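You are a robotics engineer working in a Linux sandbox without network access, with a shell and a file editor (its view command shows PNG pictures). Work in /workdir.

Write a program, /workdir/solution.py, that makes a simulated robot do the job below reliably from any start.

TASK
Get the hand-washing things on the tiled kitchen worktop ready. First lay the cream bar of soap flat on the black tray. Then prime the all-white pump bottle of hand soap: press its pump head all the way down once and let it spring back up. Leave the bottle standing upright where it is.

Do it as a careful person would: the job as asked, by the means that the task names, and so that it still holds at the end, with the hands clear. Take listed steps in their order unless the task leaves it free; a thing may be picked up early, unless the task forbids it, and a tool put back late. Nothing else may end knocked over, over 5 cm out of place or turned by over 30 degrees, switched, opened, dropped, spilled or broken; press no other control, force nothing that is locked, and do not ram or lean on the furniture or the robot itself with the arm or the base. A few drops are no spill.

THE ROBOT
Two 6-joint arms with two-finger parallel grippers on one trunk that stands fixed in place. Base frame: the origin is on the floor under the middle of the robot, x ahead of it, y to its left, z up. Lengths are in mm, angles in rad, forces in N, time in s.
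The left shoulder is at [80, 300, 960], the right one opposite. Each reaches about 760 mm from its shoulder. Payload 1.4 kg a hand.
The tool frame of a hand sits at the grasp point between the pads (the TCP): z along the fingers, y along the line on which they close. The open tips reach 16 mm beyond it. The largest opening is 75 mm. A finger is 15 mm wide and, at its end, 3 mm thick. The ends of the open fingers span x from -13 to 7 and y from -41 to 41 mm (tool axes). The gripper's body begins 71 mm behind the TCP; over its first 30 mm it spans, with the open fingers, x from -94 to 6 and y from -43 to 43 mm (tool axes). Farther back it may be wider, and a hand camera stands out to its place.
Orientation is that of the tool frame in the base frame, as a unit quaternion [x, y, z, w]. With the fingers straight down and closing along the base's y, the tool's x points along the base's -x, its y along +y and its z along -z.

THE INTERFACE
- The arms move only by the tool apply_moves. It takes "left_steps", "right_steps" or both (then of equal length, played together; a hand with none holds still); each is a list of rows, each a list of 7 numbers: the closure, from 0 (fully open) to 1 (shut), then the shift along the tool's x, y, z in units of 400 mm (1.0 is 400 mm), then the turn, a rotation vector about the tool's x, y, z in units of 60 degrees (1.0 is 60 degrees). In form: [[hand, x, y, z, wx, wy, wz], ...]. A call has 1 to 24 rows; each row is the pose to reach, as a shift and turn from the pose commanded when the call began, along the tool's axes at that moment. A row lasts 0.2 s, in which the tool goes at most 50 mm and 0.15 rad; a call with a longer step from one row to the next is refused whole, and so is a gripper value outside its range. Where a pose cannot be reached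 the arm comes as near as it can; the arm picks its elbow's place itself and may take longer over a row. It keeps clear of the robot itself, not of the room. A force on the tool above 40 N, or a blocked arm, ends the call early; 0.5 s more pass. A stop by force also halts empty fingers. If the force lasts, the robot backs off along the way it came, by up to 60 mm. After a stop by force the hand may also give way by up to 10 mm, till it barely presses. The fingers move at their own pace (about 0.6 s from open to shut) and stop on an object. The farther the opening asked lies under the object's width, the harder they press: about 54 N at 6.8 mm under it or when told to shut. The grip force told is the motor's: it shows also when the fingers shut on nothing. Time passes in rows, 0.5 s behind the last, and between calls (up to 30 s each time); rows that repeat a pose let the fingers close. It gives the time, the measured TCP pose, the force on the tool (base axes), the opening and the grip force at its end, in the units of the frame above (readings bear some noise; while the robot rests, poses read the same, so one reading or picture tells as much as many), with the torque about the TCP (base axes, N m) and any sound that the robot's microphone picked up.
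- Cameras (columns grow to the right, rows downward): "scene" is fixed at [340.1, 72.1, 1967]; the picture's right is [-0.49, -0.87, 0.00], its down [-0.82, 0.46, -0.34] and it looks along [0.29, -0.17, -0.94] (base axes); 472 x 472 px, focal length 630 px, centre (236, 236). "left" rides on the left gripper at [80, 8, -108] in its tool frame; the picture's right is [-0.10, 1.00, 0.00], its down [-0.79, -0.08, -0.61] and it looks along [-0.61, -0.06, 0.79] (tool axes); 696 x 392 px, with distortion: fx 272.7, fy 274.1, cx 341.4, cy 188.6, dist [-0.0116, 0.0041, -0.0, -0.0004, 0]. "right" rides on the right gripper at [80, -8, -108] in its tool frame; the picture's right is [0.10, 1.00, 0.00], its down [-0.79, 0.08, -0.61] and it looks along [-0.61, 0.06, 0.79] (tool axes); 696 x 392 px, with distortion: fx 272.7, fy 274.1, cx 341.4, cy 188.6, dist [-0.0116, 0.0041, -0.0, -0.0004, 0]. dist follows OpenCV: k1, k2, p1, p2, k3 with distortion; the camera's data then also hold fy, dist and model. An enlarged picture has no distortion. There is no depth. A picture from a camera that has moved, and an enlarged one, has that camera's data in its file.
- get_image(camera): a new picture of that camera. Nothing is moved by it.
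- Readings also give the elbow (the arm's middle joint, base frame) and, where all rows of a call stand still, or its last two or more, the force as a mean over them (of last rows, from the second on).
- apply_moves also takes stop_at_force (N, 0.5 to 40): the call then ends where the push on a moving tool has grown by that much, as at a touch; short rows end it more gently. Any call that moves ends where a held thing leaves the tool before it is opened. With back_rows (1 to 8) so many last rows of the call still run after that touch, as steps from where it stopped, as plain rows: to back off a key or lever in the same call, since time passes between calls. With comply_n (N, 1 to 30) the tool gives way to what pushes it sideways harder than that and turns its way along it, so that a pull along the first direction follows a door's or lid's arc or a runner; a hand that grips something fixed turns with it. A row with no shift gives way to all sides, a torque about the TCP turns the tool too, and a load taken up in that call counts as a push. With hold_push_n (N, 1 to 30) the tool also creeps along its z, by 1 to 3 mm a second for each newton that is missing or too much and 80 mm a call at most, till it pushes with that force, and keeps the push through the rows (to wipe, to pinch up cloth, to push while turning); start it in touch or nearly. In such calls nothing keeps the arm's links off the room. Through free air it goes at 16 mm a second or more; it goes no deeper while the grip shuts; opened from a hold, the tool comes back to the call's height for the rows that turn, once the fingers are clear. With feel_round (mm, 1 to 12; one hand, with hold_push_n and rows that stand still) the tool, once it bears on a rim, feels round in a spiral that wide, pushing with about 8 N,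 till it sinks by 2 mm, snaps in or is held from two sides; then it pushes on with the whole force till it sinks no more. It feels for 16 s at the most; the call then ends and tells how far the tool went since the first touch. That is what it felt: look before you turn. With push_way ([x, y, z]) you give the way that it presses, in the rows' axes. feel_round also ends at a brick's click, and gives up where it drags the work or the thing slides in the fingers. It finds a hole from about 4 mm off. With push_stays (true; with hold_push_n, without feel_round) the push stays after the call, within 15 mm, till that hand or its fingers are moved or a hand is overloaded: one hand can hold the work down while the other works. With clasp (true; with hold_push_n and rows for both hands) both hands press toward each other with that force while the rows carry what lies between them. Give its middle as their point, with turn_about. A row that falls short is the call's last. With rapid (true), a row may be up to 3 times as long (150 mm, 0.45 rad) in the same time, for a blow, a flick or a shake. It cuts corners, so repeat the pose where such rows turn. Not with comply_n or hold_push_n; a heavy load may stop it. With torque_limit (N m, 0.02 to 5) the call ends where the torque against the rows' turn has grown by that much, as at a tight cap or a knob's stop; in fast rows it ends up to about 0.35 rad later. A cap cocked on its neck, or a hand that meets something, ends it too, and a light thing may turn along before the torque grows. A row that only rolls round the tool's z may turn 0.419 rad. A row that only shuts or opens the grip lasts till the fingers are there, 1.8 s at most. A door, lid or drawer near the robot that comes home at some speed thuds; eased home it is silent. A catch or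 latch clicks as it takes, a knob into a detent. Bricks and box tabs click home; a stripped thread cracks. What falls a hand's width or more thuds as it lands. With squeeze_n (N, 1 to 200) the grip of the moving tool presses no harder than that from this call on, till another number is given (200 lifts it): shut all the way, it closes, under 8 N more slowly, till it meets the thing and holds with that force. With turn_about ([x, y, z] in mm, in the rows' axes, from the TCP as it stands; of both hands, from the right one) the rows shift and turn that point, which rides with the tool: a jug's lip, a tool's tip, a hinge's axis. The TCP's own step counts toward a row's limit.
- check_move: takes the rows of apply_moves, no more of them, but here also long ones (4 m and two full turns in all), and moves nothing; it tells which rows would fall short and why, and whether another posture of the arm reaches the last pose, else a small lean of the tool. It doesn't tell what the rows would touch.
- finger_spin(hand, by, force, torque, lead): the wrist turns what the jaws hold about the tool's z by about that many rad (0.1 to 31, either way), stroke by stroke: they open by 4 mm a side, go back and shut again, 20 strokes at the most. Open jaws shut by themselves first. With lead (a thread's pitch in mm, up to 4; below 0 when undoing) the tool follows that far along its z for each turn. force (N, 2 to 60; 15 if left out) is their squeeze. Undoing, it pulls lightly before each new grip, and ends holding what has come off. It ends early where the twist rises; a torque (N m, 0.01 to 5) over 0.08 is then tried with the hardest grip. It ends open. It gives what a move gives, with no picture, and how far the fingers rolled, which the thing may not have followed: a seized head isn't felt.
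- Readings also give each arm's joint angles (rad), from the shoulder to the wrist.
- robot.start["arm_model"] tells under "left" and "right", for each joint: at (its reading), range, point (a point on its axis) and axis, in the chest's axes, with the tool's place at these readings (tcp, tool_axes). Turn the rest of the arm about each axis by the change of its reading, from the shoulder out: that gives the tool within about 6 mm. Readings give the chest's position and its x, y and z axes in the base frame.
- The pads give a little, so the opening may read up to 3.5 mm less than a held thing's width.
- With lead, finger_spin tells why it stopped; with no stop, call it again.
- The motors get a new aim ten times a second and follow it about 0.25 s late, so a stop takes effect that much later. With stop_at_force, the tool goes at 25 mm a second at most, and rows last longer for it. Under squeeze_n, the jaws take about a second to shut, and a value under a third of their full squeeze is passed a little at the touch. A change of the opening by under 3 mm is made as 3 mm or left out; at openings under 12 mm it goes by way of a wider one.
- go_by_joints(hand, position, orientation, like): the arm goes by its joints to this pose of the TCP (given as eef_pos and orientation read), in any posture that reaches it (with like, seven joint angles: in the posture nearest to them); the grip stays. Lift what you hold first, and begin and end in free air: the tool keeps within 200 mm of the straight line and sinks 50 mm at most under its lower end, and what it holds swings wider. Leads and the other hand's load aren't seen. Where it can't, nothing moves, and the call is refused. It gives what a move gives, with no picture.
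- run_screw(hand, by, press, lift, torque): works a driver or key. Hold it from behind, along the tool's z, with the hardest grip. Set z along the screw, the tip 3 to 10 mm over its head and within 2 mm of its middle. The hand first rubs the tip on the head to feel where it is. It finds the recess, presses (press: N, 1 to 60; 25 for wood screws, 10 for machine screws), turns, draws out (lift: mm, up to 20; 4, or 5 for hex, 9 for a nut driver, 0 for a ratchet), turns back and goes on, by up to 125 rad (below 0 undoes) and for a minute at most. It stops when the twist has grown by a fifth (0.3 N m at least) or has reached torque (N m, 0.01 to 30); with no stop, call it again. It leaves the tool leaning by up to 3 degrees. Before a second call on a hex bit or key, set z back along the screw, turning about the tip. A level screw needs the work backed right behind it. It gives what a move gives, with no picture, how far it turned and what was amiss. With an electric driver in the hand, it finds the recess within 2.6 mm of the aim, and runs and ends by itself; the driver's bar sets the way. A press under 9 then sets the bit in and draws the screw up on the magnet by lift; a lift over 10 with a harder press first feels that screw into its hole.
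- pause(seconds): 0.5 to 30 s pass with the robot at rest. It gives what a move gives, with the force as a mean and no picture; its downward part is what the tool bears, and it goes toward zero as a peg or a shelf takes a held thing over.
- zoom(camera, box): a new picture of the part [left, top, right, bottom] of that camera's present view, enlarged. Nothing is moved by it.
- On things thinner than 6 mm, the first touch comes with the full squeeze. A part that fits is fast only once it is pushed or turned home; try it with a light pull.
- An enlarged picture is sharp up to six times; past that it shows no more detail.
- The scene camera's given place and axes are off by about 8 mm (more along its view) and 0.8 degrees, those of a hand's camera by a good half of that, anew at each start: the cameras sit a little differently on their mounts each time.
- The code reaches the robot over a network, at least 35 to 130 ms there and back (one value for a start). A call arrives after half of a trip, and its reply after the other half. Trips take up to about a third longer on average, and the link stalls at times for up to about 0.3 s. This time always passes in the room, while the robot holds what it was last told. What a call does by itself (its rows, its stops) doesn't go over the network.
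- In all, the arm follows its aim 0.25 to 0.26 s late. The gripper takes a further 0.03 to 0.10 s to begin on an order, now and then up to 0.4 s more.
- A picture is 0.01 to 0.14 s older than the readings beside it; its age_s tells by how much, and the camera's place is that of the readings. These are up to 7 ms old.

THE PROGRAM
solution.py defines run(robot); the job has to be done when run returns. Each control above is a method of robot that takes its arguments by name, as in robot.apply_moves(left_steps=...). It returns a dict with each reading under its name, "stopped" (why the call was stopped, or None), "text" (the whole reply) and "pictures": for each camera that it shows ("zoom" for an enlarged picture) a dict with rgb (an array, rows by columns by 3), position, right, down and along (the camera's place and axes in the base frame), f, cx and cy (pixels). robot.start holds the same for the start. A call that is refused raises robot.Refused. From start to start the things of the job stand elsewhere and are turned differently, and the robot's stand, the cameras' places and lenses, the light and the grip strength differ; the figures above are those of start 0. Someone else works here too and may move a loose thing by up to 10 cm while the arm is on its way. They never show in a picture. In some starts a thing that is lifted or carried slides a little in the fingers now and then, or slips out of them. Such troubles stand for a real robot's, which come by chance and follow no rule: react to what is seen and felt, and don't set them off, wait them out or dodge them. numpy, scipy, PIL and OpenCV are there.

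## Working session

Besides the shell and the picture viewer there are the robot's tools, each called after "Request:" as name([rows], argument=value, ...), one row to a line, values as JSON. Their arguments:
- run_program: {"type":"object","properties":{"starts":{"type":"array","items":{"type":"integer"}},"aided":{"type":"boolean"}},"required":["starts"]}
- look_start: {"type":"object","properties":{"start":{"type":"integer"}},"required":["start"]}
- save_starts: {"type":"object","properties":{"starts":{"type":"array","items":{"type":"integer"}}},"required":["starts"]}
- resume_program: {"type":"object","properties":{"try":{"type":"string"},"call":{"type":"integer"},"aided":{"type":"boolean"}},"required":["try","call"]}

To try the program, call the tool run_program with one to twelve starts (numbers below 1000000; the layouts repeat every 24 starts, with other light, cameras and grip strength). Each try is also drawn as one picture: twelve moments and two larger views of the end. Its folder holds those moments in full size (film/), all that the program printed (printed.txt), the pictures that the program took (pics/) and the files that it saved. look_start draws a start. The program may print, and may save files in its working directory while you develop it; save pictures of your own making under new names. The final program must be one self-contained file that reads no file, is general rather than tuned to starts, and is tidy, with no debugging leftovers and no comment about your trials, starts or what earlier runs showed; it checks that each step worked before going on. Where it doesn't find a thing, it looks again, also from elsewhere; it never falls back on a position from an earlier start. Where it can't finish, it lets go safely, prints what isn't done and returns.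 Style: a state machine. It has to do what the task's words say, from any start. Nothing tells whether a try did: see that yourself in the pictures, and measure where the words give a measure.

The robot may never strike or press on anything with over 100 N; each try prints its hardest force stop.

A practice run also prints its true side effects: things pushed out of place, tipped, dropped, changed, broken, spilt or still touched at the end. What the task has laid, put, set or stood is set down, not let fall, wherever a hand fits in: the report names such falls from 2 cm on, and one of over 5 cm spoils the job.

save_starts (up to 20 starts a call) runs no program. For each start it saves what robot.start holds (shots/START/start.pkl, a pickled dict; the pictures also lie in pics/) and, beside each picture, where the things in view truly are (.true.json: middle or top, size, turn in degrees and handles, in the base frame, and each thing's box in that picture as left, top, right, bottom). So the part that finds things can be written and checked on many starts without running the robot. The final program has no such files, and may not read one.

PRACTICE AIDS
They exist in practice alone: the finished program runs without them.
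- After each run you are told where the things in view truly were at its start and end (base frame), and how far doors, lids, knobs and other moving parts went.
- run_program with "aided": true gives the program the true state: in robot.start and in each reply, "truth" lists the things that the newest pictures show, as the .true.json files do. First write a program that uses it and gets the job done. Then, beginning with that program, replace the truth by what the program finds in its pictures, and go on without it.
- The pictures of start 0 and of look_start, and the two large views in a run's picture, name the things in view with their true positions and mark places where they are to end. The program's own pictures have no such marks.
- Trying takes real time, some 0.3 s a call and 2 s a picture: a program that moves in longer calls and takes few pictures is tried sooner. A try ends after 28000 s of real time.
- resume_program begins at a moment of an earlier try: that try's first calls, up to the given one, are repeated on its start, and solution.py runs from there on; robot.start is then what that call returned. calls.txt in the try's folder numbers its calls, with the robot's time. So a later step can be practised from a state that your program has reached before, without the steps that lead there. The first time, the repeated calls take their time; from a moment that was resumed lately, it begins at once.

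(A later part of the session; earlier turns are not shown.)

```bash
cd /workdir; cat parts/p6*.py
```

```text
# ---------------------------------------------------------------- looking from above

class Overhead:
    """The fixed camera over the worktop."""

    def __init__(self, robot):
        self.robot = robot
        self.correction = np.zeros(3)
        self.given = View(robot.start['pictures']['scene'])

    def corrected(self, picture):
        view = View(picture)
        return view.moved(view.p + self.correction, view.R)

    def whole(self):
        return self.corrected(self.robot.get_image(camera='scene')['pictures']['scene'])

    def around(self, point, reach):
        """An enlarged view of all within this reach of the point."""
        half = reach * self.given.scale(point)
        middle = np.clip(self.given.project(point - self.correction), half, self.given.size - half)
        box = np.r_[middle - half, middle + half].tolist()
        return self.corrected(self.robot.zoom(camera='scene', box=box)['pictures']['zoom'])

    def sweep(self, shift=0.0):
        """Enlarged views that together cover the worktop before the robot."""
        return [self.around(np.array([x + shift, y + shift, TOP]), 160) for x in (620, 820) for y in (-270, -30, 210)]

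    def find_distance(self, whole):
        """Correct the camera's place along its view by the size at which it sees the tray."""
        place = self.find_tray(whole)
        _, height, _ = fit_tray(self.around(np.r_[place[:2], TOP], 200), place, rise=15)
        self.correction = self.given.R[:, 2] * (height - TOP) / -self.given.R[2, 2]

    def find_tray(self, whole):
        place, _, merit = max((fit_tray(whole, guess) for _, guess in tray_places(whole)), key=lambda fit: fit[2])
        if merit < 0.4:
            raise Trouble('the tray is not in sight')
        return place

    def find_bottle(self, whole, tray, balls):
        for _, guess in bottle_places(whole, tray)[:3]:
            place, merit = fit_bottle(self.around(np.r_[guess[:2], TOP + 90], 90).behind(balls), guess)
            if merit > 0.5:
                return place
        raise Trouble('no upright bottle is in sight')

    def find_things(self, balls=np.zeros((0, 4))):
        """The tray's and the bottle's places, in a view of which these balls hide a part."""
        whole = self.whole().behind(balls)
        tray = self.find_tray(whole)
        return tray, self.find_bottle(whole, tray, balls)

    def confirms(self, layout, balls):
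        """Whether the tray and the bottle are still in their places, as far as they can be seen."""
        view = self.around(np.r_[layout.tray[:2], TOP + 40], 190).behind(balls)
        tray, _, merit = fit_tray(view, layout.tray)
        note('watch', tray - layout.tray, merit, share_in_sight(view, TRAY_SHAPE, layout.tray, TOP))
        if merit < 0.4 or shift(tray, layout.tray) > 4:
            return False
        share = share_in_sight(view, BOTTLE_SHAPE, layout.bottle, TRAY_FLOOR)
        bottle, merit = fit_bottle(view, layout.bottle)
        note('     ', bottle - layout.bottle, merit, share)
        return share < 0.25 or merit > 0.4 and shift(bottle, layout.bottle, 0) < 4

    def find_soap(self, layout, views):
        """The soap's place and the height of what it lies on, or None."""
        def base(place):
            return TRAY_FLOOR if layout.off_tray(place) < 0 else TOP

        found = [(score, place, view) for view in views for score, place in soap_places(view)
                 if layout.off_bottle(place) > 20]
        fits = [fit_soap(view, place, base(place)) for _, place, view in sorted(found, key=lambda f: -f[0])[:5]]
        for place, merit in sorted(fits, key=lambda fit: -fit[1])[:2]:
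            if merit > 0.05:
                place, merit = fit_soap(self.around(np.r_[place[:2], TOP + 12], 80), place, base(place), shift=3)
                if merit > 0.15 and layout.off_bottle(place) > 20:
                    return place, base(place)
        return None


class Pump:
    """The middle of the pump head's top, as the pictures from a hand tell it ever better."""

    def __init__(self, bottle):
        self.head, self.doubt = np.r_[bottle[:2], HEAD], np.diag([5.0, 5.0, 12.0]) ** 2
        self.contact = None

    def direction(self, view):
        seen, merit = fit_pump(view, self.head)
        note('pump', seen - self.head, merit)
        if merit < 0.4:
            raise Trouble('the pump head is not where it was')
        return (seen - view.p) / np.linalg.norm(seen - view.p)

    def sight(self, view):
        ray = self.direction(view)
        across = np.eye(3) - np.outer(ray, ray)
        self.doubt = np.linalg.inv(np.linalg.inv(self.doubt + 2 * np.eye(3)) + across)
        self.head = self.head + self.doubt @ across @ (view.p - self.head)

    def under_fingers(self, arm):
        """Where the head lies under the fingers that rest on it, in the tool frame."""
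        p, R = arm.calibration.frame(arm.q)
        ray = self.direction(arm.picture()) @ R
        self.contact = arm.camera_place + ray * (UNDERSIDE - arm.camera_place[0]) / min(ray[0], -0.1)
        self.head = p + R @ self.contact + UP
        return self.contact


# ---------------------------------------------------------------- the job

TEST_FORCE, TEST_SINK = 99, 1


def note(*a):
    pass


def shift(place, former, radius=100):
    """How far a thing has moved, counting its turn at this radius."""
    return np.linalg.norm(place[:2] - former[:2]) + radius * abs(half_turns(place[2] - former[2]))


class Job:
    """The state machine: each state is a method that gives the next state."""

    def __init__(self, robot):
        self.robot = robot
        self.arms = [Arm(robot, 'left'), Arm(robot, 'right')]
        self.overhead = Overhead(robot)
        self.tiles = self.layout = self.handiness = None
        self.arm = self.hold = self.pump = self.goal = None
        self.soap_laid = self.primed = False

    def run(self):
        state, troubles = self.prepare, 0
        for _ in range(150):
            try:
                state = state()
            except (Trouble, self.robot.Refused) as trouble:
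                print(f'{state.__name__}: {trouble}')
                troubles += 1
                state = self.recover if troubles < 10 else None
            if state is None:
                break
        if not self.soap_laid:
            print('Not done: the soap does not lie flat on the tray.')
        if not self.primed:
            print('Not done: the pump is not primed.')

    # States

    def prepare(self):
        """Take both hands out of the overhead camera's view."""
        rows = [[0, 0, 0, -rise / 400, 0, 0, 0] for rise in (20, 40, 60, 80)]
        self.robot.apply_moves(left_steps=rows, right_steps=rows)
        for arm in self.arms:
            arm.go_home()
            arm.find_fingers()
        self.overhead.find_distance(self.overhead.whole())
        return self.survey

    def survey(self):
        """Find the tray, the bottle and the soap from above, and see what is left to do."""
        former, layout = self.layout, Layout(*self.overhead.find_things())
        found = None
        if former and shift(layout.tray, self.tiles.tray) < 10:
            found = self.overhead.find_soap(layout, [self.overhead.around(np.r_[former.soap[:2], TOP], 130)])
        if found is None:
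            views = self.overhead.sweep()
            self.tiles = Tiles(views)
            self.tiles.tray = layout.tray
            found = self.overhead.find_soap(layout, views) or self.overhead.find_soap(layout, self.overhead.sweep(50))
        if found is None:
            raise Trouble('the soap is not in sight')
        layout.soap, layout.soap_base = found
        self.layout = layout
        self.soap_laid = layout.off_tray(soap_outline(layout.soap)).max() < -TRAY_WALL + 2
        if not all(arm.calibration.frames for arm in self.arms):
            return self.calibrate
        if not self.soap_laid:
            return self.choose
        return None if self.primed else self.aim

    def calibrate(self):
        """Before the arms come near anything, find where their hands truly are."""
        for arm in self.arms:
            if arm.calibration.frames:
                continue
            self.arm, poses = arm, plan_survey(arm, self.layout, self.tiles)
            while len(poses) and len(arm.calibration.frames) < 2:
                self.travel(find_route(arm, self.layout, poses[0]))
                seen = arm.look(self.tiles)[1]
                poses = poses[np.abs(poses[:, 3] - poses[0, 3]) > (22 if seen else 8) * DEG]
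            if not arm.calibration.frames:
                raise Trouble(f'the {arm.hand} camera does not know the tiles again')
            self.retire()
        return self.survey

    def choose(self):
        """Take the soap to the tray if an arm can; else hand it on, or first push it within reach."""
        layout = self.layout
        self.handiness = Handiness(self.arms, layout, self.tiles)
        grasps = [(cost, pose, arm, hold) for arm in self.arms for hold in HOLDS
                  for pose, cost in [plan_grasp(arm, layout, hold)] if pose is not None]
        plans = [(cost + self.plan_delivery(arm, hold)[2], pose, arm, hold) for cost, pose, arm, hold in grasps]
        cost, *plan = min(plans, key=lambda plan: plan[0], default=[np.inf])
        if np.isfinite(cost):
            self.goal, self.arm, self.hold = plan
            return self.pick
        *goal, cost, arm = min(((*plan_push(arm, layout, self.handiness), arm) for arm in self.arms),
                               key=lambda plan: plan[2])
        if not np.isfinite(cost):
            raise Trouble('the soap is out of reach')
        self.goal, self.arm = goal, arm
        return self.push

    def push(self):
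        """Slide the soap over the tiles with the shut fingers."""
        arm, (first, last) = self.arm, self.goal
        arm.grip(1)
        self.approach(raised(first, 30))
        self.sight_soap()
        arm.move(first, stride=10)
        arm.settle(first)
        arm.move(last, stride=6)
        back = last + (first - last) * min(1, 10 / np.linalg.norm(first - last))
        arm.move(back, raised(back, 35), stride=12)
        self.retire()
        return self.survey

    def pick(self):
        """Take the soap across its width."""
        arm = self.arm
        arm.grip(0)
        self.approach(drawn_back(self.goal, 50))
        self.sight_soap()
        arm.move(drawn_back(self.goal, 12), self.goal, stride=10)
        arm.settle(self.goal)
        arm.grip(1)
        self.check_hold()
        return self.carry

    def carry(self):
        """Lift the soap just clear of the tray's rim, and bring it over the place for it."""
        arm = self.arm
        lifted = arm.pose()
        lifted[2] = TRAY_RIM + self.hold.height + 15
        arm.move(lifted, stride=10)
        arm.settle(lifted, 3)
        self.check_hold()
        self.watch()
        self.goal, place, cost = self.plan_delivery(arm, self.hold)
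        if not np.isfinite(cost):
            raise Trouble('there is no place for the soap within reach')
        above = np.r_[self.goal[:2], lifted[2], self.goal[3:]]
        self.travel(carry_route(arm, self.layout, self.hold, above), stride=15)
        self.layout.soap = place
        arm.look(self.tiles)
        return self.put

    def put(self):
        """Lower the soap until it rests, and let go."""
        arm, near = self.arm, raised(self.goal, 16)
        self.check_hold()
        arm.move(near, stride=8)
        arm.settle(near)
        self.watch()
        self.check_hold()
        arm.move(raised(self.goal, -10), stride=5)
        note('put', arm.pose() - self.goal)
        arm.grip(1 - RELEASE / OPENING)
        arm.move(drawn_back(arm.pose(), 50), stride=10)
        self.retire()
        return self.survey

    def aim(self):
        """Bring the fingers over the pump head, guided by the hand's camera."""
        self.pump = Pump(self.layout.bottle)
        pose, _, arm = min(((*plan_press(arm, self.layout, self.pump.head), arm) for arm in self.arms),
                           key=lambda plan: plan[1])
        if pose is None:
            raise Trouble('the pump is out of reach')
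        self.arm, self.goal = arm, pose - np.r_[self.pump.head, 0, 0, 0]
        arm.grip(1 - PRESS_OPENING / OPENING)
        self.approach(self.over_pump(110, 18))
        for back in 60, 0:
            self.pump.sight(arm.picture())
            arm.move(self.over_pump(back, 18), stride=12)
            arm.settle(self.over_pump(back, 18), 3)
        return self.touch

    def touch(self):
        """Rest the fingers lightly on the pump head, and see that they cover it."""
        arm = self.arm
        self.pump.sight(arm.picture())
        for _ in range(3):
            resting = arm.readings(self.over_pump(0, 0))
            arm.move(self.over_pump(0, 6), stride=5)
            arm.follow([resting + arm.kinematics.give(resting, -TOUCH_FORCE)], 8)
            note('touch', arm.pose() - self.over_pump(0, 0), (arm.q[2] - Kinematics.STRAIGHT) / DEG)
            if arm.pose()[2] < self.over_pump(0, -14)[2]:
                raise Trouble('the fingers have missed the pump head')
            wanted = TIP - self.goal[:3] @ tool_frame(self.goal)[1]
            contact = self.pump.under_fingers(arm)
            note('contact', np.round(contact, 1).tolist(), np.round(wanted, 1).tolist())
            if abs(contact[1]) < 3 and wanted[2] - 14 < contact[2] < min(wanted[2] + 8, TIP[2]):
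                return self.press
            arm.move(self.over_pump(0, 10), stride=8)
            arm.settle(self.over_pump(0, 10))
        raise Trouble('the fingers do not come to lie on the pump head')

    def press(self):
        """Press the pump home and let it rise again in one smooth stroke."""
        arm, touch, contact = self.arm, self.arm.pose(), self.pump.contact
        steady = min(press_force(arm, arm.q, contact), TEST_FORCE)
        forces = np.r_[np.linspace(TOUCH_FORCE, steady, 11)[1:], min(1.17 * steady, PRESS_FORCE, TEST_FORCE),
                       np.linspace(steady, TOUCH_FORCE, 13)]
        sunk = arm.readings(raised(touch, -np.interp(forces, [TOUCH_FORCE, 17], [0, PUMP_STROKE - 1])))
        stopped = arm.send(sunk + arm.kinematics.give(sunk, -forces, contact))
        self.primed = True
        note('pressed', arm.pose() - touch, steady, forces.max(), stopped)
        note('contact', np.round(self.pump.under_fingers(arm), 1).tolist())
        arm.move(raised(touch, 20), stride=8)
        arm.move(self.over_pump(110, 20), stride=15)
        self.retire()
        return self.survey

    def recover(self):
        """Go on carrying if the soap is still held; else take the hand away and look anew."""
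        arm = self.arm
        if arm is not None and arm.holds_soap():
            return self.carry
        if arm is not None:
            arm.load = 0.0
            arm.move(raised(drawn_back(arm.pose(), 20), 20), stride=10)
            self.retire()
        return self.survey

    # Steps that several states share

    def plan_delivery(self, arm, hold):
        """Where this arm puts the soap: on the tray, or else on the tiles for the other arm."""
        if arm in self.handiness.placers:
            pose, place, cost = plan_put_on_tray(arm, self.layout, hold)
            if pose is not None:
                return pose, place, cost
        pose, place, cost = plan_put_on_tiles(arm, self.layout, hold, self.handiness)
        return pose, place, cost + 100

    def watch(self):
        """Look past the arm whether someone has moved the tray or the bottle."""
        layout, balls = self.layout, self.arm.balls()
        if self.overhead.confirms(layout, balls):
            return
        tray, bottle = self.overhead.find_things(balls)
        if max(shift(tray, layout.tray), shift(bottle, layout.bottle, 0)) > 4:
            layout.tray, layout.bottle = tray, bottle
            raise Trouble('the tray or the bottle has been moved')

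    def travel(self, route, stride=30):
        """Go along the route, and watch before each stretch that leads toward the bottle."""
        arm = self.arm
        poses = line([arm.pose(), *route], 16)
        way = np.cumsum(np.linalg.norm(np.diff([arm.pose(), *poses], axis=0)[:, :3], axis=1))
        gaps = self.layout.clearance(arm, poses, hand_balls(arm.opening), ['top', 'floor', 'rim', 'soap'])
        risky = (gaps < 100) & (np.diff(gaps, prepend=gaps[0]) < 0)
        first, watched = 0, -np.inf
        for k in np.flatnonzero(risky):
            if way[k] > watched + 80:
                if k > first:
                    arm.move(*poses[first:k], stride=stride)
                self.watch()
                first, watched = k, way[k]
        arm.move(*poses[first:], stride=stride)

    def approach(self, pose):
        self.travel(find_route(self.arm, self.layout, pose))
        self.arm.settle(pose, 3)
        self.watch()

    def retire(self):
        self.arm.move(*find_route(self.arm, self.layout, self.arm.home))
        self.arm.go_home()
        self.arm = None

    def sight_soap(self):
        """Fix the hand's place by the tiles, and look past the arm whether the soap is still there."""
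        layout = self.layout
        self.arm.look(self.tiles)
        view = self.overhead.around(np.r_[layout.soap[:2], TOP + 12], 80).behind(self.arm.balls())
        share = share_in_sight(view, SOAP_SHAPE, layout.soap, layout.soap_base)
        place, merit = fit_soap(view, layout.soap, layout.soap_base, shift=3)
        note('soap', place - layout.soap, merit, share)

    def over_pump(self, back, height):
        """The pose for pressing, drawn back along the fingers and raised."""
        return raised(drawn_back(self.goal + np.r_[self.pump.head, 0, 0, 0], back), height)

    def check_hold(self):
        if not self.arm.holds_soap():
            raise Trouble(f'the {self.arm.hand} hand does not hold the soap')


def run(robot):
    Job(robot).run()
```

```bash
cd /workdir; cat parts/p4*.py
```

```text
# ---------------------------------------------------------------- moving an arm

# The hand as balls (x, y, z, radius) in the tool frame; a finger's y counts from its pad.
FINGER_BALLS = np.array([[3, 1, 13, 3], [2, 2, 3, 4.5], [0, 3, -8, 6], [-1, 4, -20, 7], [-2, 8, -35, 8],
                         [-6, 1, 9, 3], [-3, 13, -52, 9], [-3, 17, -66, 9], [-17, 2, -4, 4], [-30, 4, -22, 6],
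                         [-52, 8, -42, 8], [-75, 14, -62, 12]])
BODY_BALLS = np.r_[np.transpose(combinations([-86, -44, -2], [-35, 0, 35], [-79], [9])),
                   np.transpose(combinations([-82, -6], [-32, 32], [-97], [13])),
                   [[80, -10, -108, 19], [80, 10, -108, 19], [55, 0, -115, 14], [28, 0, -118, 15],
                    [-44, 0, -125, 36], [-44, 0, -166, 40]]]
FOREARM_RADIUS = 39.0
RELEASE = 59.0


def hand_balls(opening):
    fingers = [(FINGER_BALLS + [0, opening / 2, 0, 0]) * [1, side, 1, 1] for side in (1, -1)]
    return np.vstack(fingers + [BODY_BALLS])


def line(poses, steps):
    """Poses along straight legs through the given ones, without the first."""
    poses = np.asarray(poses, float)
    shares = np.linspace(0, 1, steps + 1)[1:, None]
    return np.concatenate([a + (b - a) * shares for a, b in zip(poses[:-1], poses[1:])])


def tool_frame(pose):
    """Place and axes of the tool for a pose: the fingertip's x, y, z, then heading, tilt and roll."""
    R = attitude(pose[..., 3], pose[..., 4], pose[..., 5])
    return pose[..., :3] - R @ TIP, R


def raised(pose, height):
    return pose + np.multiply.outer(height, [0, 0, 1, 0, 0, 0])


class Calibration:
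    """How an arm truly stands: offsets of its six joints and its base, which vary with posture."""
    STEADY = np.r_[np.radians([1.2, 1.0, 1.2, 3.5, 2.5, 2.5]), 16, 16, 4] ** 2
    VARYING = np.r_[np.full(3, 0.4 * DEG), np.full(3, 0.8 * DEG), 1.5, 1.5, 1] ** 2
    NOISE = np.r_[0.8, 0.8, 0.8, np.full(3, 0.4 * DEG)] ** 2
    REACH = 0.7

    def __init__(self, kinematics):
        self.kinematics = kinematics
        self.postures, self.frames, self.weights = np.zeros((0, 6)), [], np.zeros((0, 9))

    def covariance(self, q):
        likeness = np.exp(-((q[..., None, :] - self.postures) ** 2).sum(-1) / (2 * self.REACH ** 2))
        return self.STEADY + likeness[..., None] * self.VARYING

    def offsets(self, q):
        return (self.covariance(q) * self.weights).sum(-2)

    def frame(self, q):
        """The true place and axes of the tool at these joint readings."""
        offsets = self.offsets(q)
        p, R = self.kinematics.forward(q + offsets[..., :6])
        return p + offsets[..., 6:], R

    def readings(self, p, R):
        """The joint readings at which the tool is truly at this place."""
        q = self.kinematics.inverse(p, R)
        for _ in range(3):
            offsets = self.offsets(q)
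            q = self.kinematics.inverse(p - offsets[..., 6:], R) - offsets[..., :6]
        return q

    def learn(self, q, p, R):
        """Take in that the tool was seen at this place with these joint readings."""
        self.postures, self.weights = np.vstack([self.postures, q]), np.vstack([self.weights, np.zeros(9)])
        self.frames.append((p, R))
        n = len(self.frames)
        seen_p, seen_R = map(np.array, zip(*self.frames))
        for _ in range(3):
            offsets = self.offsets(self.postures)
            p, R = self.frame(self.postures)
            H = np.dstack([self.kinematics.jacobian(self.postures + offsets[:, :6]), np.tile(np.eye(6, 3), (n, 1, 1))])
            misses = np.c_[seen_p - p, rotvec(seen_R @ transposed(R))] + apply(H, offsets)
            gram = np.einsum('iak,ijk,jbk->iajb', H, self.covariance(self.postures), H).reshape(6 * n, 6 * n)
            shares = np.linalg.solve(gram + np.diag(np.tile(self.NOISE, n)), misses.ravel())
            self.weights = apply(transposed(H), shares.reshape(n, 6))


class Arm:
    """One arm with its gripper and camera. Its poses are true ones, in the overhead camera's frame."""

    def __init__(self, robot, hand):
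        self.robot, self.hand = robot, hand
        self.kinematics = Kinematics(robot.start, hand)
        self.calibration = Calibration(self.kinematics)
        self.closure = self.load = 0.0
        self.note(robot.start)
        self.aim = self.q
        p, R = self.kinematics.forward(self.q)
        view = View(robot.start['pictures'][hand])
        self.first_view = view.moved(R.T @ (view.p - p), R.T @ view.R)
        self.camera_place = self.first_view.p
        outward = np.sign(self.kinematics.base[1]) * 10 * DEG
        self.home = np.r_[self.kinematics.base[:2] + 320 * level(outward)[:2], 985, outward, 35 * DEG, 0]

    def note(self, reply):
        self.q = self.kinematics.angles(reply[self.hand + '_joint angles'])
        self.opening = reply[self.hand + '_opening']

    def pose(self):
        p, R = self.calibration.frame(self.q)
        return np.r_[p + R @ TIP, np.arctan2(R[1, 2], R[0, 2]), np.arccos(-R[2, 2]), np.arctan2(R[2, 1], -R[2, 0])]

    def base_offset(self):
        return self.calibration.offsets(self.q)[6:]

    def joints(self, pose):
        """The true joint angles for these poses."""
        p, R = tool_frame(pose)
        return self.kinematics.inverse(p - self.base_offset(), R)

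    def readings(self, pose):
        return self.kinematics.bent(self.calibration.readings(*tool_frame(pose)))

    def holds_soap(self):
        return self.closure == 1 and 2 * SOAP_HALF[1] - 8 < self.opening < 2 * SOAP_HALF[1] + 12

    def balls(self):
        """The arm and what it holds as generous balls (x, y, z, radius)."""
        p, R, joints, _ = self.kinematics.chain(self.q + self.calibration.offsets(self.q)[:6])
        links, hand = line(joints[1:5], 6), hand_balls(self.opening)
        if self.holds_soap():
            hand = np.r_[hand, [[*TIP, 40]]]
        return np.c_[np.r_[links, p + hand[:, :3] @ R.T] + self.base_offset(),
                     np.r_[np.full(len(links), 50), hand[:, 3] + 10]]

    def send(self, aims, **options):
        """Play one row for each set of joint aims. Gives why the robot stopped, or None."""
        for first in range(0, len(aims), 24):
            p0, R0 = self.kinematics.forward(self.aim)
            part = self.kinematics.bent(aims[first:first + 24])
            p, R = self.kinematics.forward(part)
            rows = np.c_[np.full(len(p), self.closure), (p - p0) @ R0 / 400, rotvec(R0.T @ R) / (60 * DEG)]
            reply = self.robot.apply_moves(**{self.hand + '_steps': rows.tolist()}, **options)
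            self.note(reply)
            self.aim = self.q if reply['stopped'] else part[-1]
            if reply['stopped']:
                return reply['stopped']
        return None

    def follow(self, aims, stride):
        """Go through these joint aims: at most stride mm a row, slowly near full reach, gently at both ends."""
        aims = self.kinematics.bent(np.vstack([self.aim, aims]))
        p, R = self.kinematics.forward(aims)
        lengths = np.max([np.linalg.norm(np.diff(p, axis=0), axis=1),
                          330 * np.linalg.norm(rotvec(transposed(R[:-1]) @ R[1:]), axis=1),
                          160 * np.abs(np.diff(aims, axis=0)).max(1),
                          10 * stride * np.abs(np.diff(1 / (aims[:, 2] - Kinematics.STRAIGHT)))], 0)
        way = np.r_[0, np.cumsum(lengths + 1e-6)]
        strides = np.r_[0.5, np.ones(int(way[-1] / stride)), 0.5]
        marks = np.r_[np.cumsum(strides) / strides.sum(), 1] * way[-1]
        stopped = self.send(np.transpose([np.interp(marks, way, joint) for joint in aims.T]))
        if stopped:
            raise Trouble(f'the {self.hand} arm {stopped}')

    def move(self, *poses, stride=30):
        """Move along straight legs through these poses; the aims lead by the joints' friction and load."""
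        goals = self.readings(line([self.pose(), *poses], max(32 // len(poses), 2)))
        lead, aims = self.aim - self.q - self.kinematics.give(self.q, self.load), []
        for goal, step in zip(goals, np.diff([self.q, *goals], axis=0)):
            lead = np.clip(lead + 3 * step, -PLAY, PLAY)
            aims.append(goal + lead)
        self.follow(aims + self.kinematics.give(goals, self.load), stride)

    def settle(self, pose, tolerance=2.0):
        """Shift the aim until the fingertip has come to rest at this pose."""
        goal = self.readings(pose)
        for _ in range(5):
            if np.linalg.norm(self.kinematics.jacobian(goal, TIP)[:3] @ (goal - self.q)) < tolerance:
                break
            self.follow([self.aim + goal - self.q], 10)

    def go_home(self):
        """Go the last stretch to the home pose by the joints, which also fixes the aim anew."""
        p, R = tool_frame(self.home)
        self.note(self.robot.go_by_joints(hand=self.hand, position=p.tolist(),
                                          orientation=Rotation.from_matrix(R).as_quat().tolist()))
        self.aim = self.kinematics.inverse(p, R)

    def grip(self, closure):
        self.closure = closure
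        self.send(np.tile(self.aim, (5, 1)))
        self.load = SOAP_WEIGHT * self.holds_soap()

    def picture(self):
        """What the hand's camera sees, placed where the arm is thought to be."""
        p, R = self.calibration.frame(self.q)
        view = View(self.robot.get_image(camera=self.hand)['pictures'][self.hand])
        return view.moved(p + R @ self.camera_place, R @ self.first_view.R)

    def find_fingers(self):
        """Correct the camera's place on the hand by where it sees the open fingers."""
        view = self.picture().moved(self.first_view.p, self.first_view.R)
        offset, merit = finger_offset([self.first_view, view])
        if merit > 0.3:
            self.camera_place = self.first_view.p - offset

    def look(self, tiles):
        """A picture from the hand, and whether its tiles told where the hand truly is."""
        p, R = self.calibration.frame(self.q)
        fingers = hand_balls(self.opening)[:2 * len(FINGER_BALLS)]
        expected = self.picture().behind(np.c_[p + fingers[:, :3] @ R.T, fingers[:, 3] + 3])
        view = tiles.locate(expected)
        if view is None:
            return expected, False
        R = view.R @ self.first_view.R.T
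        self.calibration.learn(self.q, view.p - R @ self.camera_place, R)
        return view, True
```

```bash
cd /workdir; cat parts/p5*.py
```

```text
# ---------------------------------------------------------------- keeping clear

def both(a, b):
    """Signed distance from a solid bounded by two distances that stand square to each other."""
    return np.hypot(np.maximum(a, 0), np.maximum(b, 0)) + np.minimum(np.maximum(a, b), 0)


@dataclass
class Layout:
    """Where the things are, each as (x, y, yaw), and the height of what the soap lies on."""
    tray: np.ndarray
    bottle: np.ndarray
    soap: np.ndarray = None
    soap_base: float = TOP

    def off_tray(self, points):
        return outside(local(self.tray, points), TRAY_HALF, TRAY_CORNER)

    def off_bottle(self, points):
        return outside(local(self.bottle, points), BOTTLE_HALF, 7)

    def gap(self, points, touching=()):
        """How far these points are from all things but those named, less a margin for each."""
        z = points[..., 2]
        tray, axis = self.off_tray(points), np.linalg.norm(points[..., :2] - self.bottle[:2], axis=-1)
        gaps = {'top': both(FRONT - 20 - points[..., 0], z - TOP) - 1,
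                'floor': both(tray, z - TRAY_FLOOR) - 1,
                'rim': both(np.abs(tray + 3) - 3, z - TRAY_RIM) - 2,
                'bottle': both(self.off_bottle(points), z - TRAY_FLOOR - BOTTLE_HEIGHT - 10) - 10,
                'pump': both(axis - SPOUT - 4, np.abs(z - HEAD + 15) - 15) - 8}
        if self.soap is not None:
            gaps['soap'] = both(outside(local(self.soap, points), SOAP_HALF - 9, 1),
                                np.abs(z - self.soap_base - SOAP_HEIGHT / 2) - 3) - 9 - 4
        return np.min([gap for name, gap in gaps.items() if name not in touching], 0)

    def clearance(self, arm, poses, balls, touching=()):
        """The least gap of the hand and the forearm in each of these poses."""
        p, R, joints, _ = arm.kinematics.chain(arm.joints(poses))
        shares = np.linspace(0.4, 1, 4)[:, None]
        forearm = joints[..., 2:3, :] * (1 - shares) + joints[..., 3:4, :] * shares
        centres = np.concatenate([p[..., None, :] + balls[:, :3] @ transposed(R), forearm], -2) + arm.base_offset()
        return (self.gap(centres, touching) - np.r_[balls[:, 3], np.full(4, FOREARM_RADIUS)]).min(-1)


def soap_outline(places):
    corners = outline(SOAP_HALF, SOAP_CORNER, steps=3)
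    return placed(np.asarray(places)[..., None, :], np.r_[corners, (corners[2::3] + np.roll(corners[::3], -1, 0)) / 2])


def strain(arm, poses):
    """A cost for poses near the end of the arm's reach; infinite beyond it."""
    slack = arm.kinematics.slack(arm.joints(poses))
    return np.where(slack > 0.08, 12 * np.maximum(0.3 - slack, 0), np.inf)


def cheapest(costs, further):
    """The index and total of the least cost, with further(indices) added to it; or (None, inf)."""
    order = np.argsort(costs)[:np.isfinite(costs).sum()]
    best, least = None, np.inf
    for first in range(0, len(order), 200):
        batch = order[first:first + 200]
        if costs[batch[0]] >= least:
            break
        totals = costs[batch] + further(batch)
        if totals.min() < least:
            best, least = batch[totals.argmin()], totals.min()
    return best, least


def crowding(clearance, wanted):
    return np.where(clearance >= 0, 3 * np.maximum(1 - clearance / wanted, 0), np.inf)


def withdrawn(arm, pose, distance, height):
    """The pose drawn in toward the shoulder to at most this distance, and at least this high."""
    back = np.maximum(arm.kinematics.distance(pose) - distance, 0) * level(arm.kinematics.bearing(pose))
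    return np.r_[pose[:2] - back[:2], max(pose[2], height), pose[3:]]


def find_route(arm, layout, goal):
    """Poses that lead the empty hand to the goal, well clear of everything."""
    start, balls = arm.pose(), hand_balls(arm.opening)
    routes = []
    for distance in (800, 620, 540, 470, 400):
        for rise in (0, 25, 60, 120):
            ends = [withdrawn(arm, pose, distance, pose[2] + rise) for pose in (start, goal)]
            for middle in ([], [np.r_[ends[0][:2], max(start[2], goal[2]) + rise, ends[0][3:]]]):
                routes.append([ends[0], *middle, ends[1], goal])
    best, least = None, np.inf
    for route in routes:
        poses = line([start, *route], 14)
        apart = np.min([np.linalg.norm(poses[:, :3] - end[:3], axis=1) for end in (start, goal)], 0)
        lack = np.maximum(np.minimum(0.5 * apart, 30) - layout.clearance(arm, poses, balls), 0).max()
        length = np.linalg.norm(np.diff([start, *route], axis=0)[:, :3], axis=1).sum()
        if arm.kinematics.slack(arm.joints(poses[apart > 10])).min(initial=1) > 0 and lack + length / 100 < least:
            best, least = route, lack + length / 100
    if best is None:
        raise Trouble(f'there is no way for the {arm.hand} arm')
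    return best


# ---------------------------------------------------------------- planning the moves

def poses_at(points, heading, tilt, roll=0.0):
    return np.stack(np.broadcast_arrays(*np.moveaxis(points, -1, 0), heading, tilt, roll), -1)


def plan_survey(arm, layout, tiles):
    """Poses well clear of everything from which the hand's camera sees many tiles, the best first."""
    bearing, distance, tilt = combinations(np.arange(-45, 46, 5) * DEG, np.arange(500, 621, 20), np.radians([25, 35]))
    tips = arm.kinematics.base * [1, 1, 0] + distance[:, None] * level(bearing) + (TOP + 75) * UP
    poses = poses_at(tips, bearing, tilt)
    poses = poses[(strain(arm, poses) == 0) & (layout.clearance(arm, poses, hand_balls(OPENING)) > 45)]
    points = tiles.points[::12, ::12].reshape(-1, 3)
    points = points[tiles.room(points) > 15]
    counts = []
    for p, R in zip(*tool_frame(poses)):
        view = arm.first_view.moved(p + R @ arm.camera_place, R @ arm.first_view.R)
        counts.append(tiles.in_sight(view, points).sum())
    return poses[np.argsort(counts)[::-1]]


@dataclass
class Hold:
    """How the soap is held: the fingers' tilt, and their tips' place along it and above its underside."""
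    tilt: float
    along: float
    cost: float
    height: float = 5.0

    def poses(self, places, base, skew=0.0, lean=0.0):
        """The poses that hold the soap at these places; their yaw points away from the arm."""
        tips = placed(places, np.array([self.along, 0, self.height])) + np.multiply.outer(base, UP)
        return poses_at(tips, places[..., 2] + skew, self.tilt + lean)


HOLDS = [Hold(36 * DEG, -3, 0), Hold(28 * DEG, -3, 0), Hold(42 * DEG, -4, 0.5), Hold(20 * DEG, -2, 1),
         Hold(46 * DEG, -8, 2), Hold(48 * DEG, -14, 4), Hold(49 * DEG, -19, 7)]


def drawn_back(poses, distance):
    """The poses drawn back along the fingers."""
    back = -distance * tool_frame(poses)[1][..., 2]
    return poses + np.concatenate([back, 0 * back], -1)


def plan_grasp(arm, layout, hold):
    """The pose in which this arm takes the soap with this hold, and its cost."""
    bearing = arm.kinematics.bearing(layout.soap)
    skew, rise = combinations(np.radians([0, -6, 6, -12, 12]), [0, 3, 6, 10, 14])
    place = np.r_[layout.soap[:2], bearing + half_turns(layout.soap[2] - bearing)]
    poses = hold.poses(np.tile(place, (len(skew), 1)), layout.soap_base + rise, skew)
    balls = hand_balls(OPENING)

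    def further(k):
        gaps = [layout.clearance(arm, drawn_back(poses[k], back), balls, ['soap']) for back in (0, 20, 50)]
        return crowding(np.min(gaps, 0), 1)

    costs = hold.cost + (skew / (7 * DEG)) ** 2 + rise + strain(arm, poses)
    on_rim = np.ptp(np.sign(layout.off_tray(soap_outline(place)) + 3)) > 0
    best, cost = cheapest(np.where(on_rim | (rise <= 3), costs, np.inf), further)
    return (None if best is None else poses[best]), cost


def plan_put(arm, layout, hold, places, base, costs):
    """The best of these places to lay the held soap down at: the pose, the place and the cost."""
    options = [(0, 0), (0, 3), (4, 0), (4, 4), (7, 5), (9, 9)]
    lean, rise = np.repeat(options, len(places), 0).T
    places, costs = np.tile(places, (len(options), 1)), np.tile(costs, len(options))
    poses = hold.poses(places, base + rise, lean=lean * DEG)
    balls = hand_balls(RELEASE)

    def further(k):
        gaps = [layout.clearance(arm, moved, balls, ['soap', 'floor'])
                for moved in (poses[k], raised(poses[k], 30), drawn_back(poses[k], 50))]
        return crowding(np.min(gaps, 0), 3)

    best, cost = cheapest(costs + 0.7 * lean + 0.5 * rise + strain(arm, poses), further)
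    return (None, None, cost) if best is None else (poses[best], places[best], cost)


def places_before(arm, points, turns):
    """Soap places at these points, turned by each of these angles from the arm's bearing."""
    yaws = arm.kinematics.bearing(points)[:, None] + turns
    return np.c_[np.repeat(points[:, :2], len(turns), 0), yaws.ravel()]


def plan_put_on_tray(arm, layout, hold):
    points = placed(layout.tray, np.transpose(combinations(np.arange(-117, 118, 6), np.arange(-66, 67, 4), [0])))
    places = places_before(arm, points[arm.kinematics.distance(points) < 750], np.arange(-40, 41, 10) * DEG)
    edges = soap_outline(places)
    inside = -layout.off_tray(edges).max(-1, initial=-np.inf) - TRAY_WALL
    apart = layout.off_bottle(edges).min(-1, initial=np.inf)
    costs = np.maximum(20 - inside, 0) ** 2 / 25 + np.maximum(40 - apart, 0) ** 2 / 130
    usable = (inside > 2) & (apart > 6)
    return plan_put(arm, layout, hold, places[usable], TRAY_FLOOR, costs[usable])


class Handiness:
    """Judges how well the soap lies for being taken: in mm beyond an easy reach, so less is better."""
    TURNS = np.arange(0, 91, 5) * DEG

    def __init__(self, arms, layout, tiles):
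        self.arms, self.layout, self.tiles = arms, layout, tiles
        tray_costs = [min(hold.cost + plan_put_on_tray(arm, layout, hold)[2] for hold in HOLDS[2::2]) for arm in arms]
        if not np.isfinite(min(tray_costs)):
            raise Trouble('no place on the tray is within reach')
        self.placers = [arm for arm, cost in zip(arms, tray_costs) if cost <= min(tray_costs) + 6]
        kinematics, distances = arms[0].kinematics, np.arange(350, 760, 2.0)
        turns, distance = np.meshgrid(self.TURNS, distances, indexing='ij')
        places = np.dstack([kinematics.base[0] + distance, kinematics.base[1] + 0 * distance, turns])
        slack = kinematics.slack(kinematics.inverse(*tool_frame(HOLDS[4].poses(places, TOP))))
        self.reach = np.where(slack > 0.14, distance, distances[0]).max(1)

    def overreach(self, arm, places):
        turned = np.abs(half_turns(places[..., 2] - arm.kinematics.bearing(places)))
        reach = np.interp(turned, self.TURNS, self.reach)
        return arm.kinematics.distance(places) - reach

    def room(self, places):
        """How far the soap lies from the tray and from the ends of the tiles."""
        edges = soap_outline(places)
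        return np.minimum(self.tiles.room(edges), self.layout.off_tray(edges)).min(-1)

    def __call__(self, places, arms):
        costs = [np.maximum(self.overreach(arm, places), -35) + 12 * (arm not in self.placers) for arm in arms]
        beside_tray = self.layout.off_tray(soap_outline(places)).min(-1)
        return np.min(costs, 0) + np.maximum(25 - beside_tray, 0)


def plan_put_on_tiles(arm, layout, hold, handiness):
    """A place on the tiles from which an arm that reaches the tray can take the soap."""
    points = np.transpose(combinations(np.arange(FRONT + 30, 700, 10), np.arange(-330, 330, 10), [0]))
    places = places_before(arm, points, np.arange(-60, 61, 10) * DEG)
    room = handiness.room(places)
    places, room = places[room > 8], room[room > 8]
    costs = (handiness(places, handiness.placers) + 35) / 5 + np.maximum(25 - room, 0) / 5
    return plan_put(arm, layout, hold, places, TOP, costs + np.linalg.norm(places[:, :2] - layout.soap[:2], axis=1) / 200)


PUSH_STEP = 3.0
PUSH_ATTITUDES = [(32, 0, 0), (42, 0, 0), (49, 0, 1), (56, 45, 3), (56, -45, 3), (62, 65, 5), (62, -65, 5),
                  (68, 85, 8), (68, -85, 8)]  # tilt, roll, cost


def footprint(poses):
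    """The shut fingers as discs at the soap's height: centres and radii."""
    p, R = tool_frame(poses)
    balls = hand_balls(0)[np.r_[0:6, len(FINGER_BALLS):len(FINGER_BALLS) + 6]]
    centres = p[..., None, :] + balls[:, :3] @ transposed(R)
    over = np.maximum(np.abs(centres[..., 2] - TOP - SOAP_HEIGHT / 2) - 3, 0)
    square = (balls[:, 3] + 9) ** 2 - over ** 2
    return centres[..., :2], np.where(square > 0, np.sqrt(np.abs(square)) - 9, -1000)


def slide(soap, centres, radii, ways, friction, steps):
    """The soap's places, step by step, while discs push it slowly along these ways."""
    gyration = 26.0
    places, n = np.tile(soap, (len(ways), 1)), np.arange(len(ways))
    course = []
    for step in range(1, steps + 1):
        uv = local(places[:, None], centres + step * PUSH_STEP * ways[:, None])
        depths = radii - outside(uv, SOAP_HALF, SOAP_CORNER)
        deepest = depths.argmax(1)
        uv, depth = uv[n, deepest], np.maximum(depths[n, deepest], 0)
        core = np.clip(uv, SOAP_CORNER - SOAP_HALF, SOAP_HALF - SOAP_CORNER)
        normal = (core - uv) / (np.linalg.norm(core - uv, axis=1, keepdims=True) + 1e-9)
        tangent = normal[:, ::-1] * [-1, 1]
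        lever = (core - SOAP_CORNER * normal)[:, ::-1] * [-1, 1] / gyration
        way = local(places * [0, 0, 1], ways)
        stuck = way - lever * ((lever * way).sum(1) / (1 + (lever ** 2).sum(1)))[:, None]
        slant = (stuck * tangent).sum(1) / np.maximum((stuck * normal).sum(1), 1e-6)
        force = normal + np.clip(slant, -friction, friction)[:, None] * tangent
        twist = (lever * force).sum(1)
        amount = depth / np.maximum(1 + twist * (lever * normal).sum(1), 0.3)
        places = places + amount[:, None] * np.c_[local(places * [0, 0, -1], force), twist / gyration]
        course.append(places)
    return np.stack(course, 1)


def plan_push(arm, layout, handiness):
    """The push with shut fingers that leaves the soap handiest: first pose, last pose and cost."""
    steps, soap = 30, layout.soap
    angle, aside, kind = combinations(np.arange(0, 360, 15) * DEG, np.arange(-42, 43, 6.0), range(len(PUSH_ATTITUDES)))
    tilt, roll, costs = np.array(PUSH_ATTITUDES, float)[kind].T
    ways = level(angle)
    poses = poses_at(np.r_[soap[:2], TOP + 9] + aside[:, None] * level(angle + np.pi / 2),
                     arm.kinematics.bearing(soap), tilt * DEG, roll * DEG)

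    centres, radii = footprint(poses)
    backs = np.arange(90, -20, -2.0)
    touches = np.array([(outside(local(soap, centres - back * ways[:, None, :2]), SOAP_HALF, SOAP_CORNER)
                         - radii).min(1) < 9 for back in backs])
    poses[:, :3] -= (backs[touches.argmax(0)] + 2)[:, None] * ways
    usable = touches.any(0) & np.isfinite(strain(arm, poses))
    poses, ways, costs = poses[usable], ways[usable], costs[usable]
    if not usable.any():
        return None, None, np.inf

    lengths = PUSH_STEP * np.arange(1, steps + 1)
    ends = poses[:, None] + lengths[:, None] * np.c_[ways, 0 * ways][:, None]
    costs = costs[:, None] + 0.1 * lengths + np.maximum.accumulate(strain(arm, ends), 1)
    centres, radii = footprint(poses)
    least_room = min(handiness.room(soap) - 1, 10)
    trials = [(0.2, 3), (0.2, -3), (0.6, 3), (0.6, -3)]
    for friction, miss in trials:
        course = slide(soap, centres + miss * ways[:, None, 1::-1] * [-1, 1], radii, ways[:, :2], friction, steps)
        cramped = np.maximum.accumulate(np.maximum(least_room - handiness.room(course), 0), 1)
        costs = costs + (handiness(course, handiness.arms) + 10 * cramped) / len(trials)

    def further(k):
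        first, last, balls = poses[k // steps], ends.reshape(-1, 6)[k], hand_balls(0)
        gaps = [layout.clearance(arm, pose, balls, touching)
                for pose, touching in ((first, []), ((first + last) / 2, ['soap']), (last, ['soap']))]
        return crowding(np.min(gaps, 0), 3) + strain(arm, raised(first, 30)) + strain(arm, raised(last, 30))

    best, cost = cheapest(costs.ravel(), further)
    return (None, None, cost) if best is None else (poses[best // steps], ends.reshape(-1, 6)[best], cost)


def carry_route(arm, layout, hold, goal):
    """Poses that carry the soap low over the worktop to above the goal, round the bottle."""
    start = arm.pose()
    body = np.transpose(combinations([-25, 0, 25], [-12, 12], [12])) - [hold.along, 0, hold.height]
    balls = np.r_[hand_balls(2 * SOAP_HALF[1]), np.c_[body @ attitude(0, hold.tilt) + TIP, np.full(6, 13)]]
    best, least = None, np.inf
    for bow, share in itertools.product((0, 25, 50, 80, 120), (0.5, 0.25, 0.75, 1)):
        middle = start + (goal - start) * share
        route = [withdrawn(arm, middle, arm.kinematics.distance(middle) - bow, goal[2]), goal]
        poses = line([start, *route], 16)
        lack = np.maximum(8 - layout.clearance(arm, poses, balls, ['soap', 'top', 'floor', 'rim']), 0).max()
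        cost = lack + max(FRONT + 10 - poses[:, 0].min(), 0) / 10 + bow / 50
        if cost < least:
            best, least = route, cost
    return best


def press_force(arm, q, contact):
    """The force to press with: as much as any pump needs, as far as the soft wrist can give it."""
    return np.minimum(PRESS_FORCE, WRIST_GIVE / np.abs(arm.kinematics.give(q, 1.0, contact)[..., 3]))


def plan_press(arm, layout, head):
    """The pose with the fingers lying flat across the pump head, and its cost.

    The nearer the wrist is to the pump, the harder the hand can press; so the fingers reach
    well past the head, and come from the side if the arm is long enough for that.
    """
    swing, tilt, beyond = combinations(np.arange(-55, 56, 5), np.arange(88, 97, 2), np.arange(0, 39, 2))
    contact = np.c_[np.full(len(tilt), UNDERSIDE), 0 * tilt, TIP[2] - beyond]
    heading = arm.kinematics.bearing(head) + swing * DEG
    poses = poses_at(head + apply(attitude(heading, tilt * DEG), TIP - contact), heading, tilt * DEG)
    poses = raised(poses, PUMP_RADIUS * np.abs(tilt - 90) * DEG)
    weak = PRESS_FORCE - press_force(arm, arm.joints(poses), contact)
    costs = weak + (swing / 50) ** 2 + ((tilt - 88) / 6) ** 2 + ((beyond - 30) / 16) ** 2 + strain(arm, raised(poses, 8))
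    balls = hand_balls(PRESS_OPENING)

    def further(k):
        stops = raised(poses[k], -PUMP_STROKE), raised(drawn_back(poses[k], 110), 15)
        gaps = [layout.clearance(arm, stop, balls, ['pump']) for stop in stops]
        return crowding(np.min(gaps, 0), 15) + strain(arm, stops[1])

    best, cost = cheapest(costs, further)
    return (None if best is None else poses[best]), cost
```

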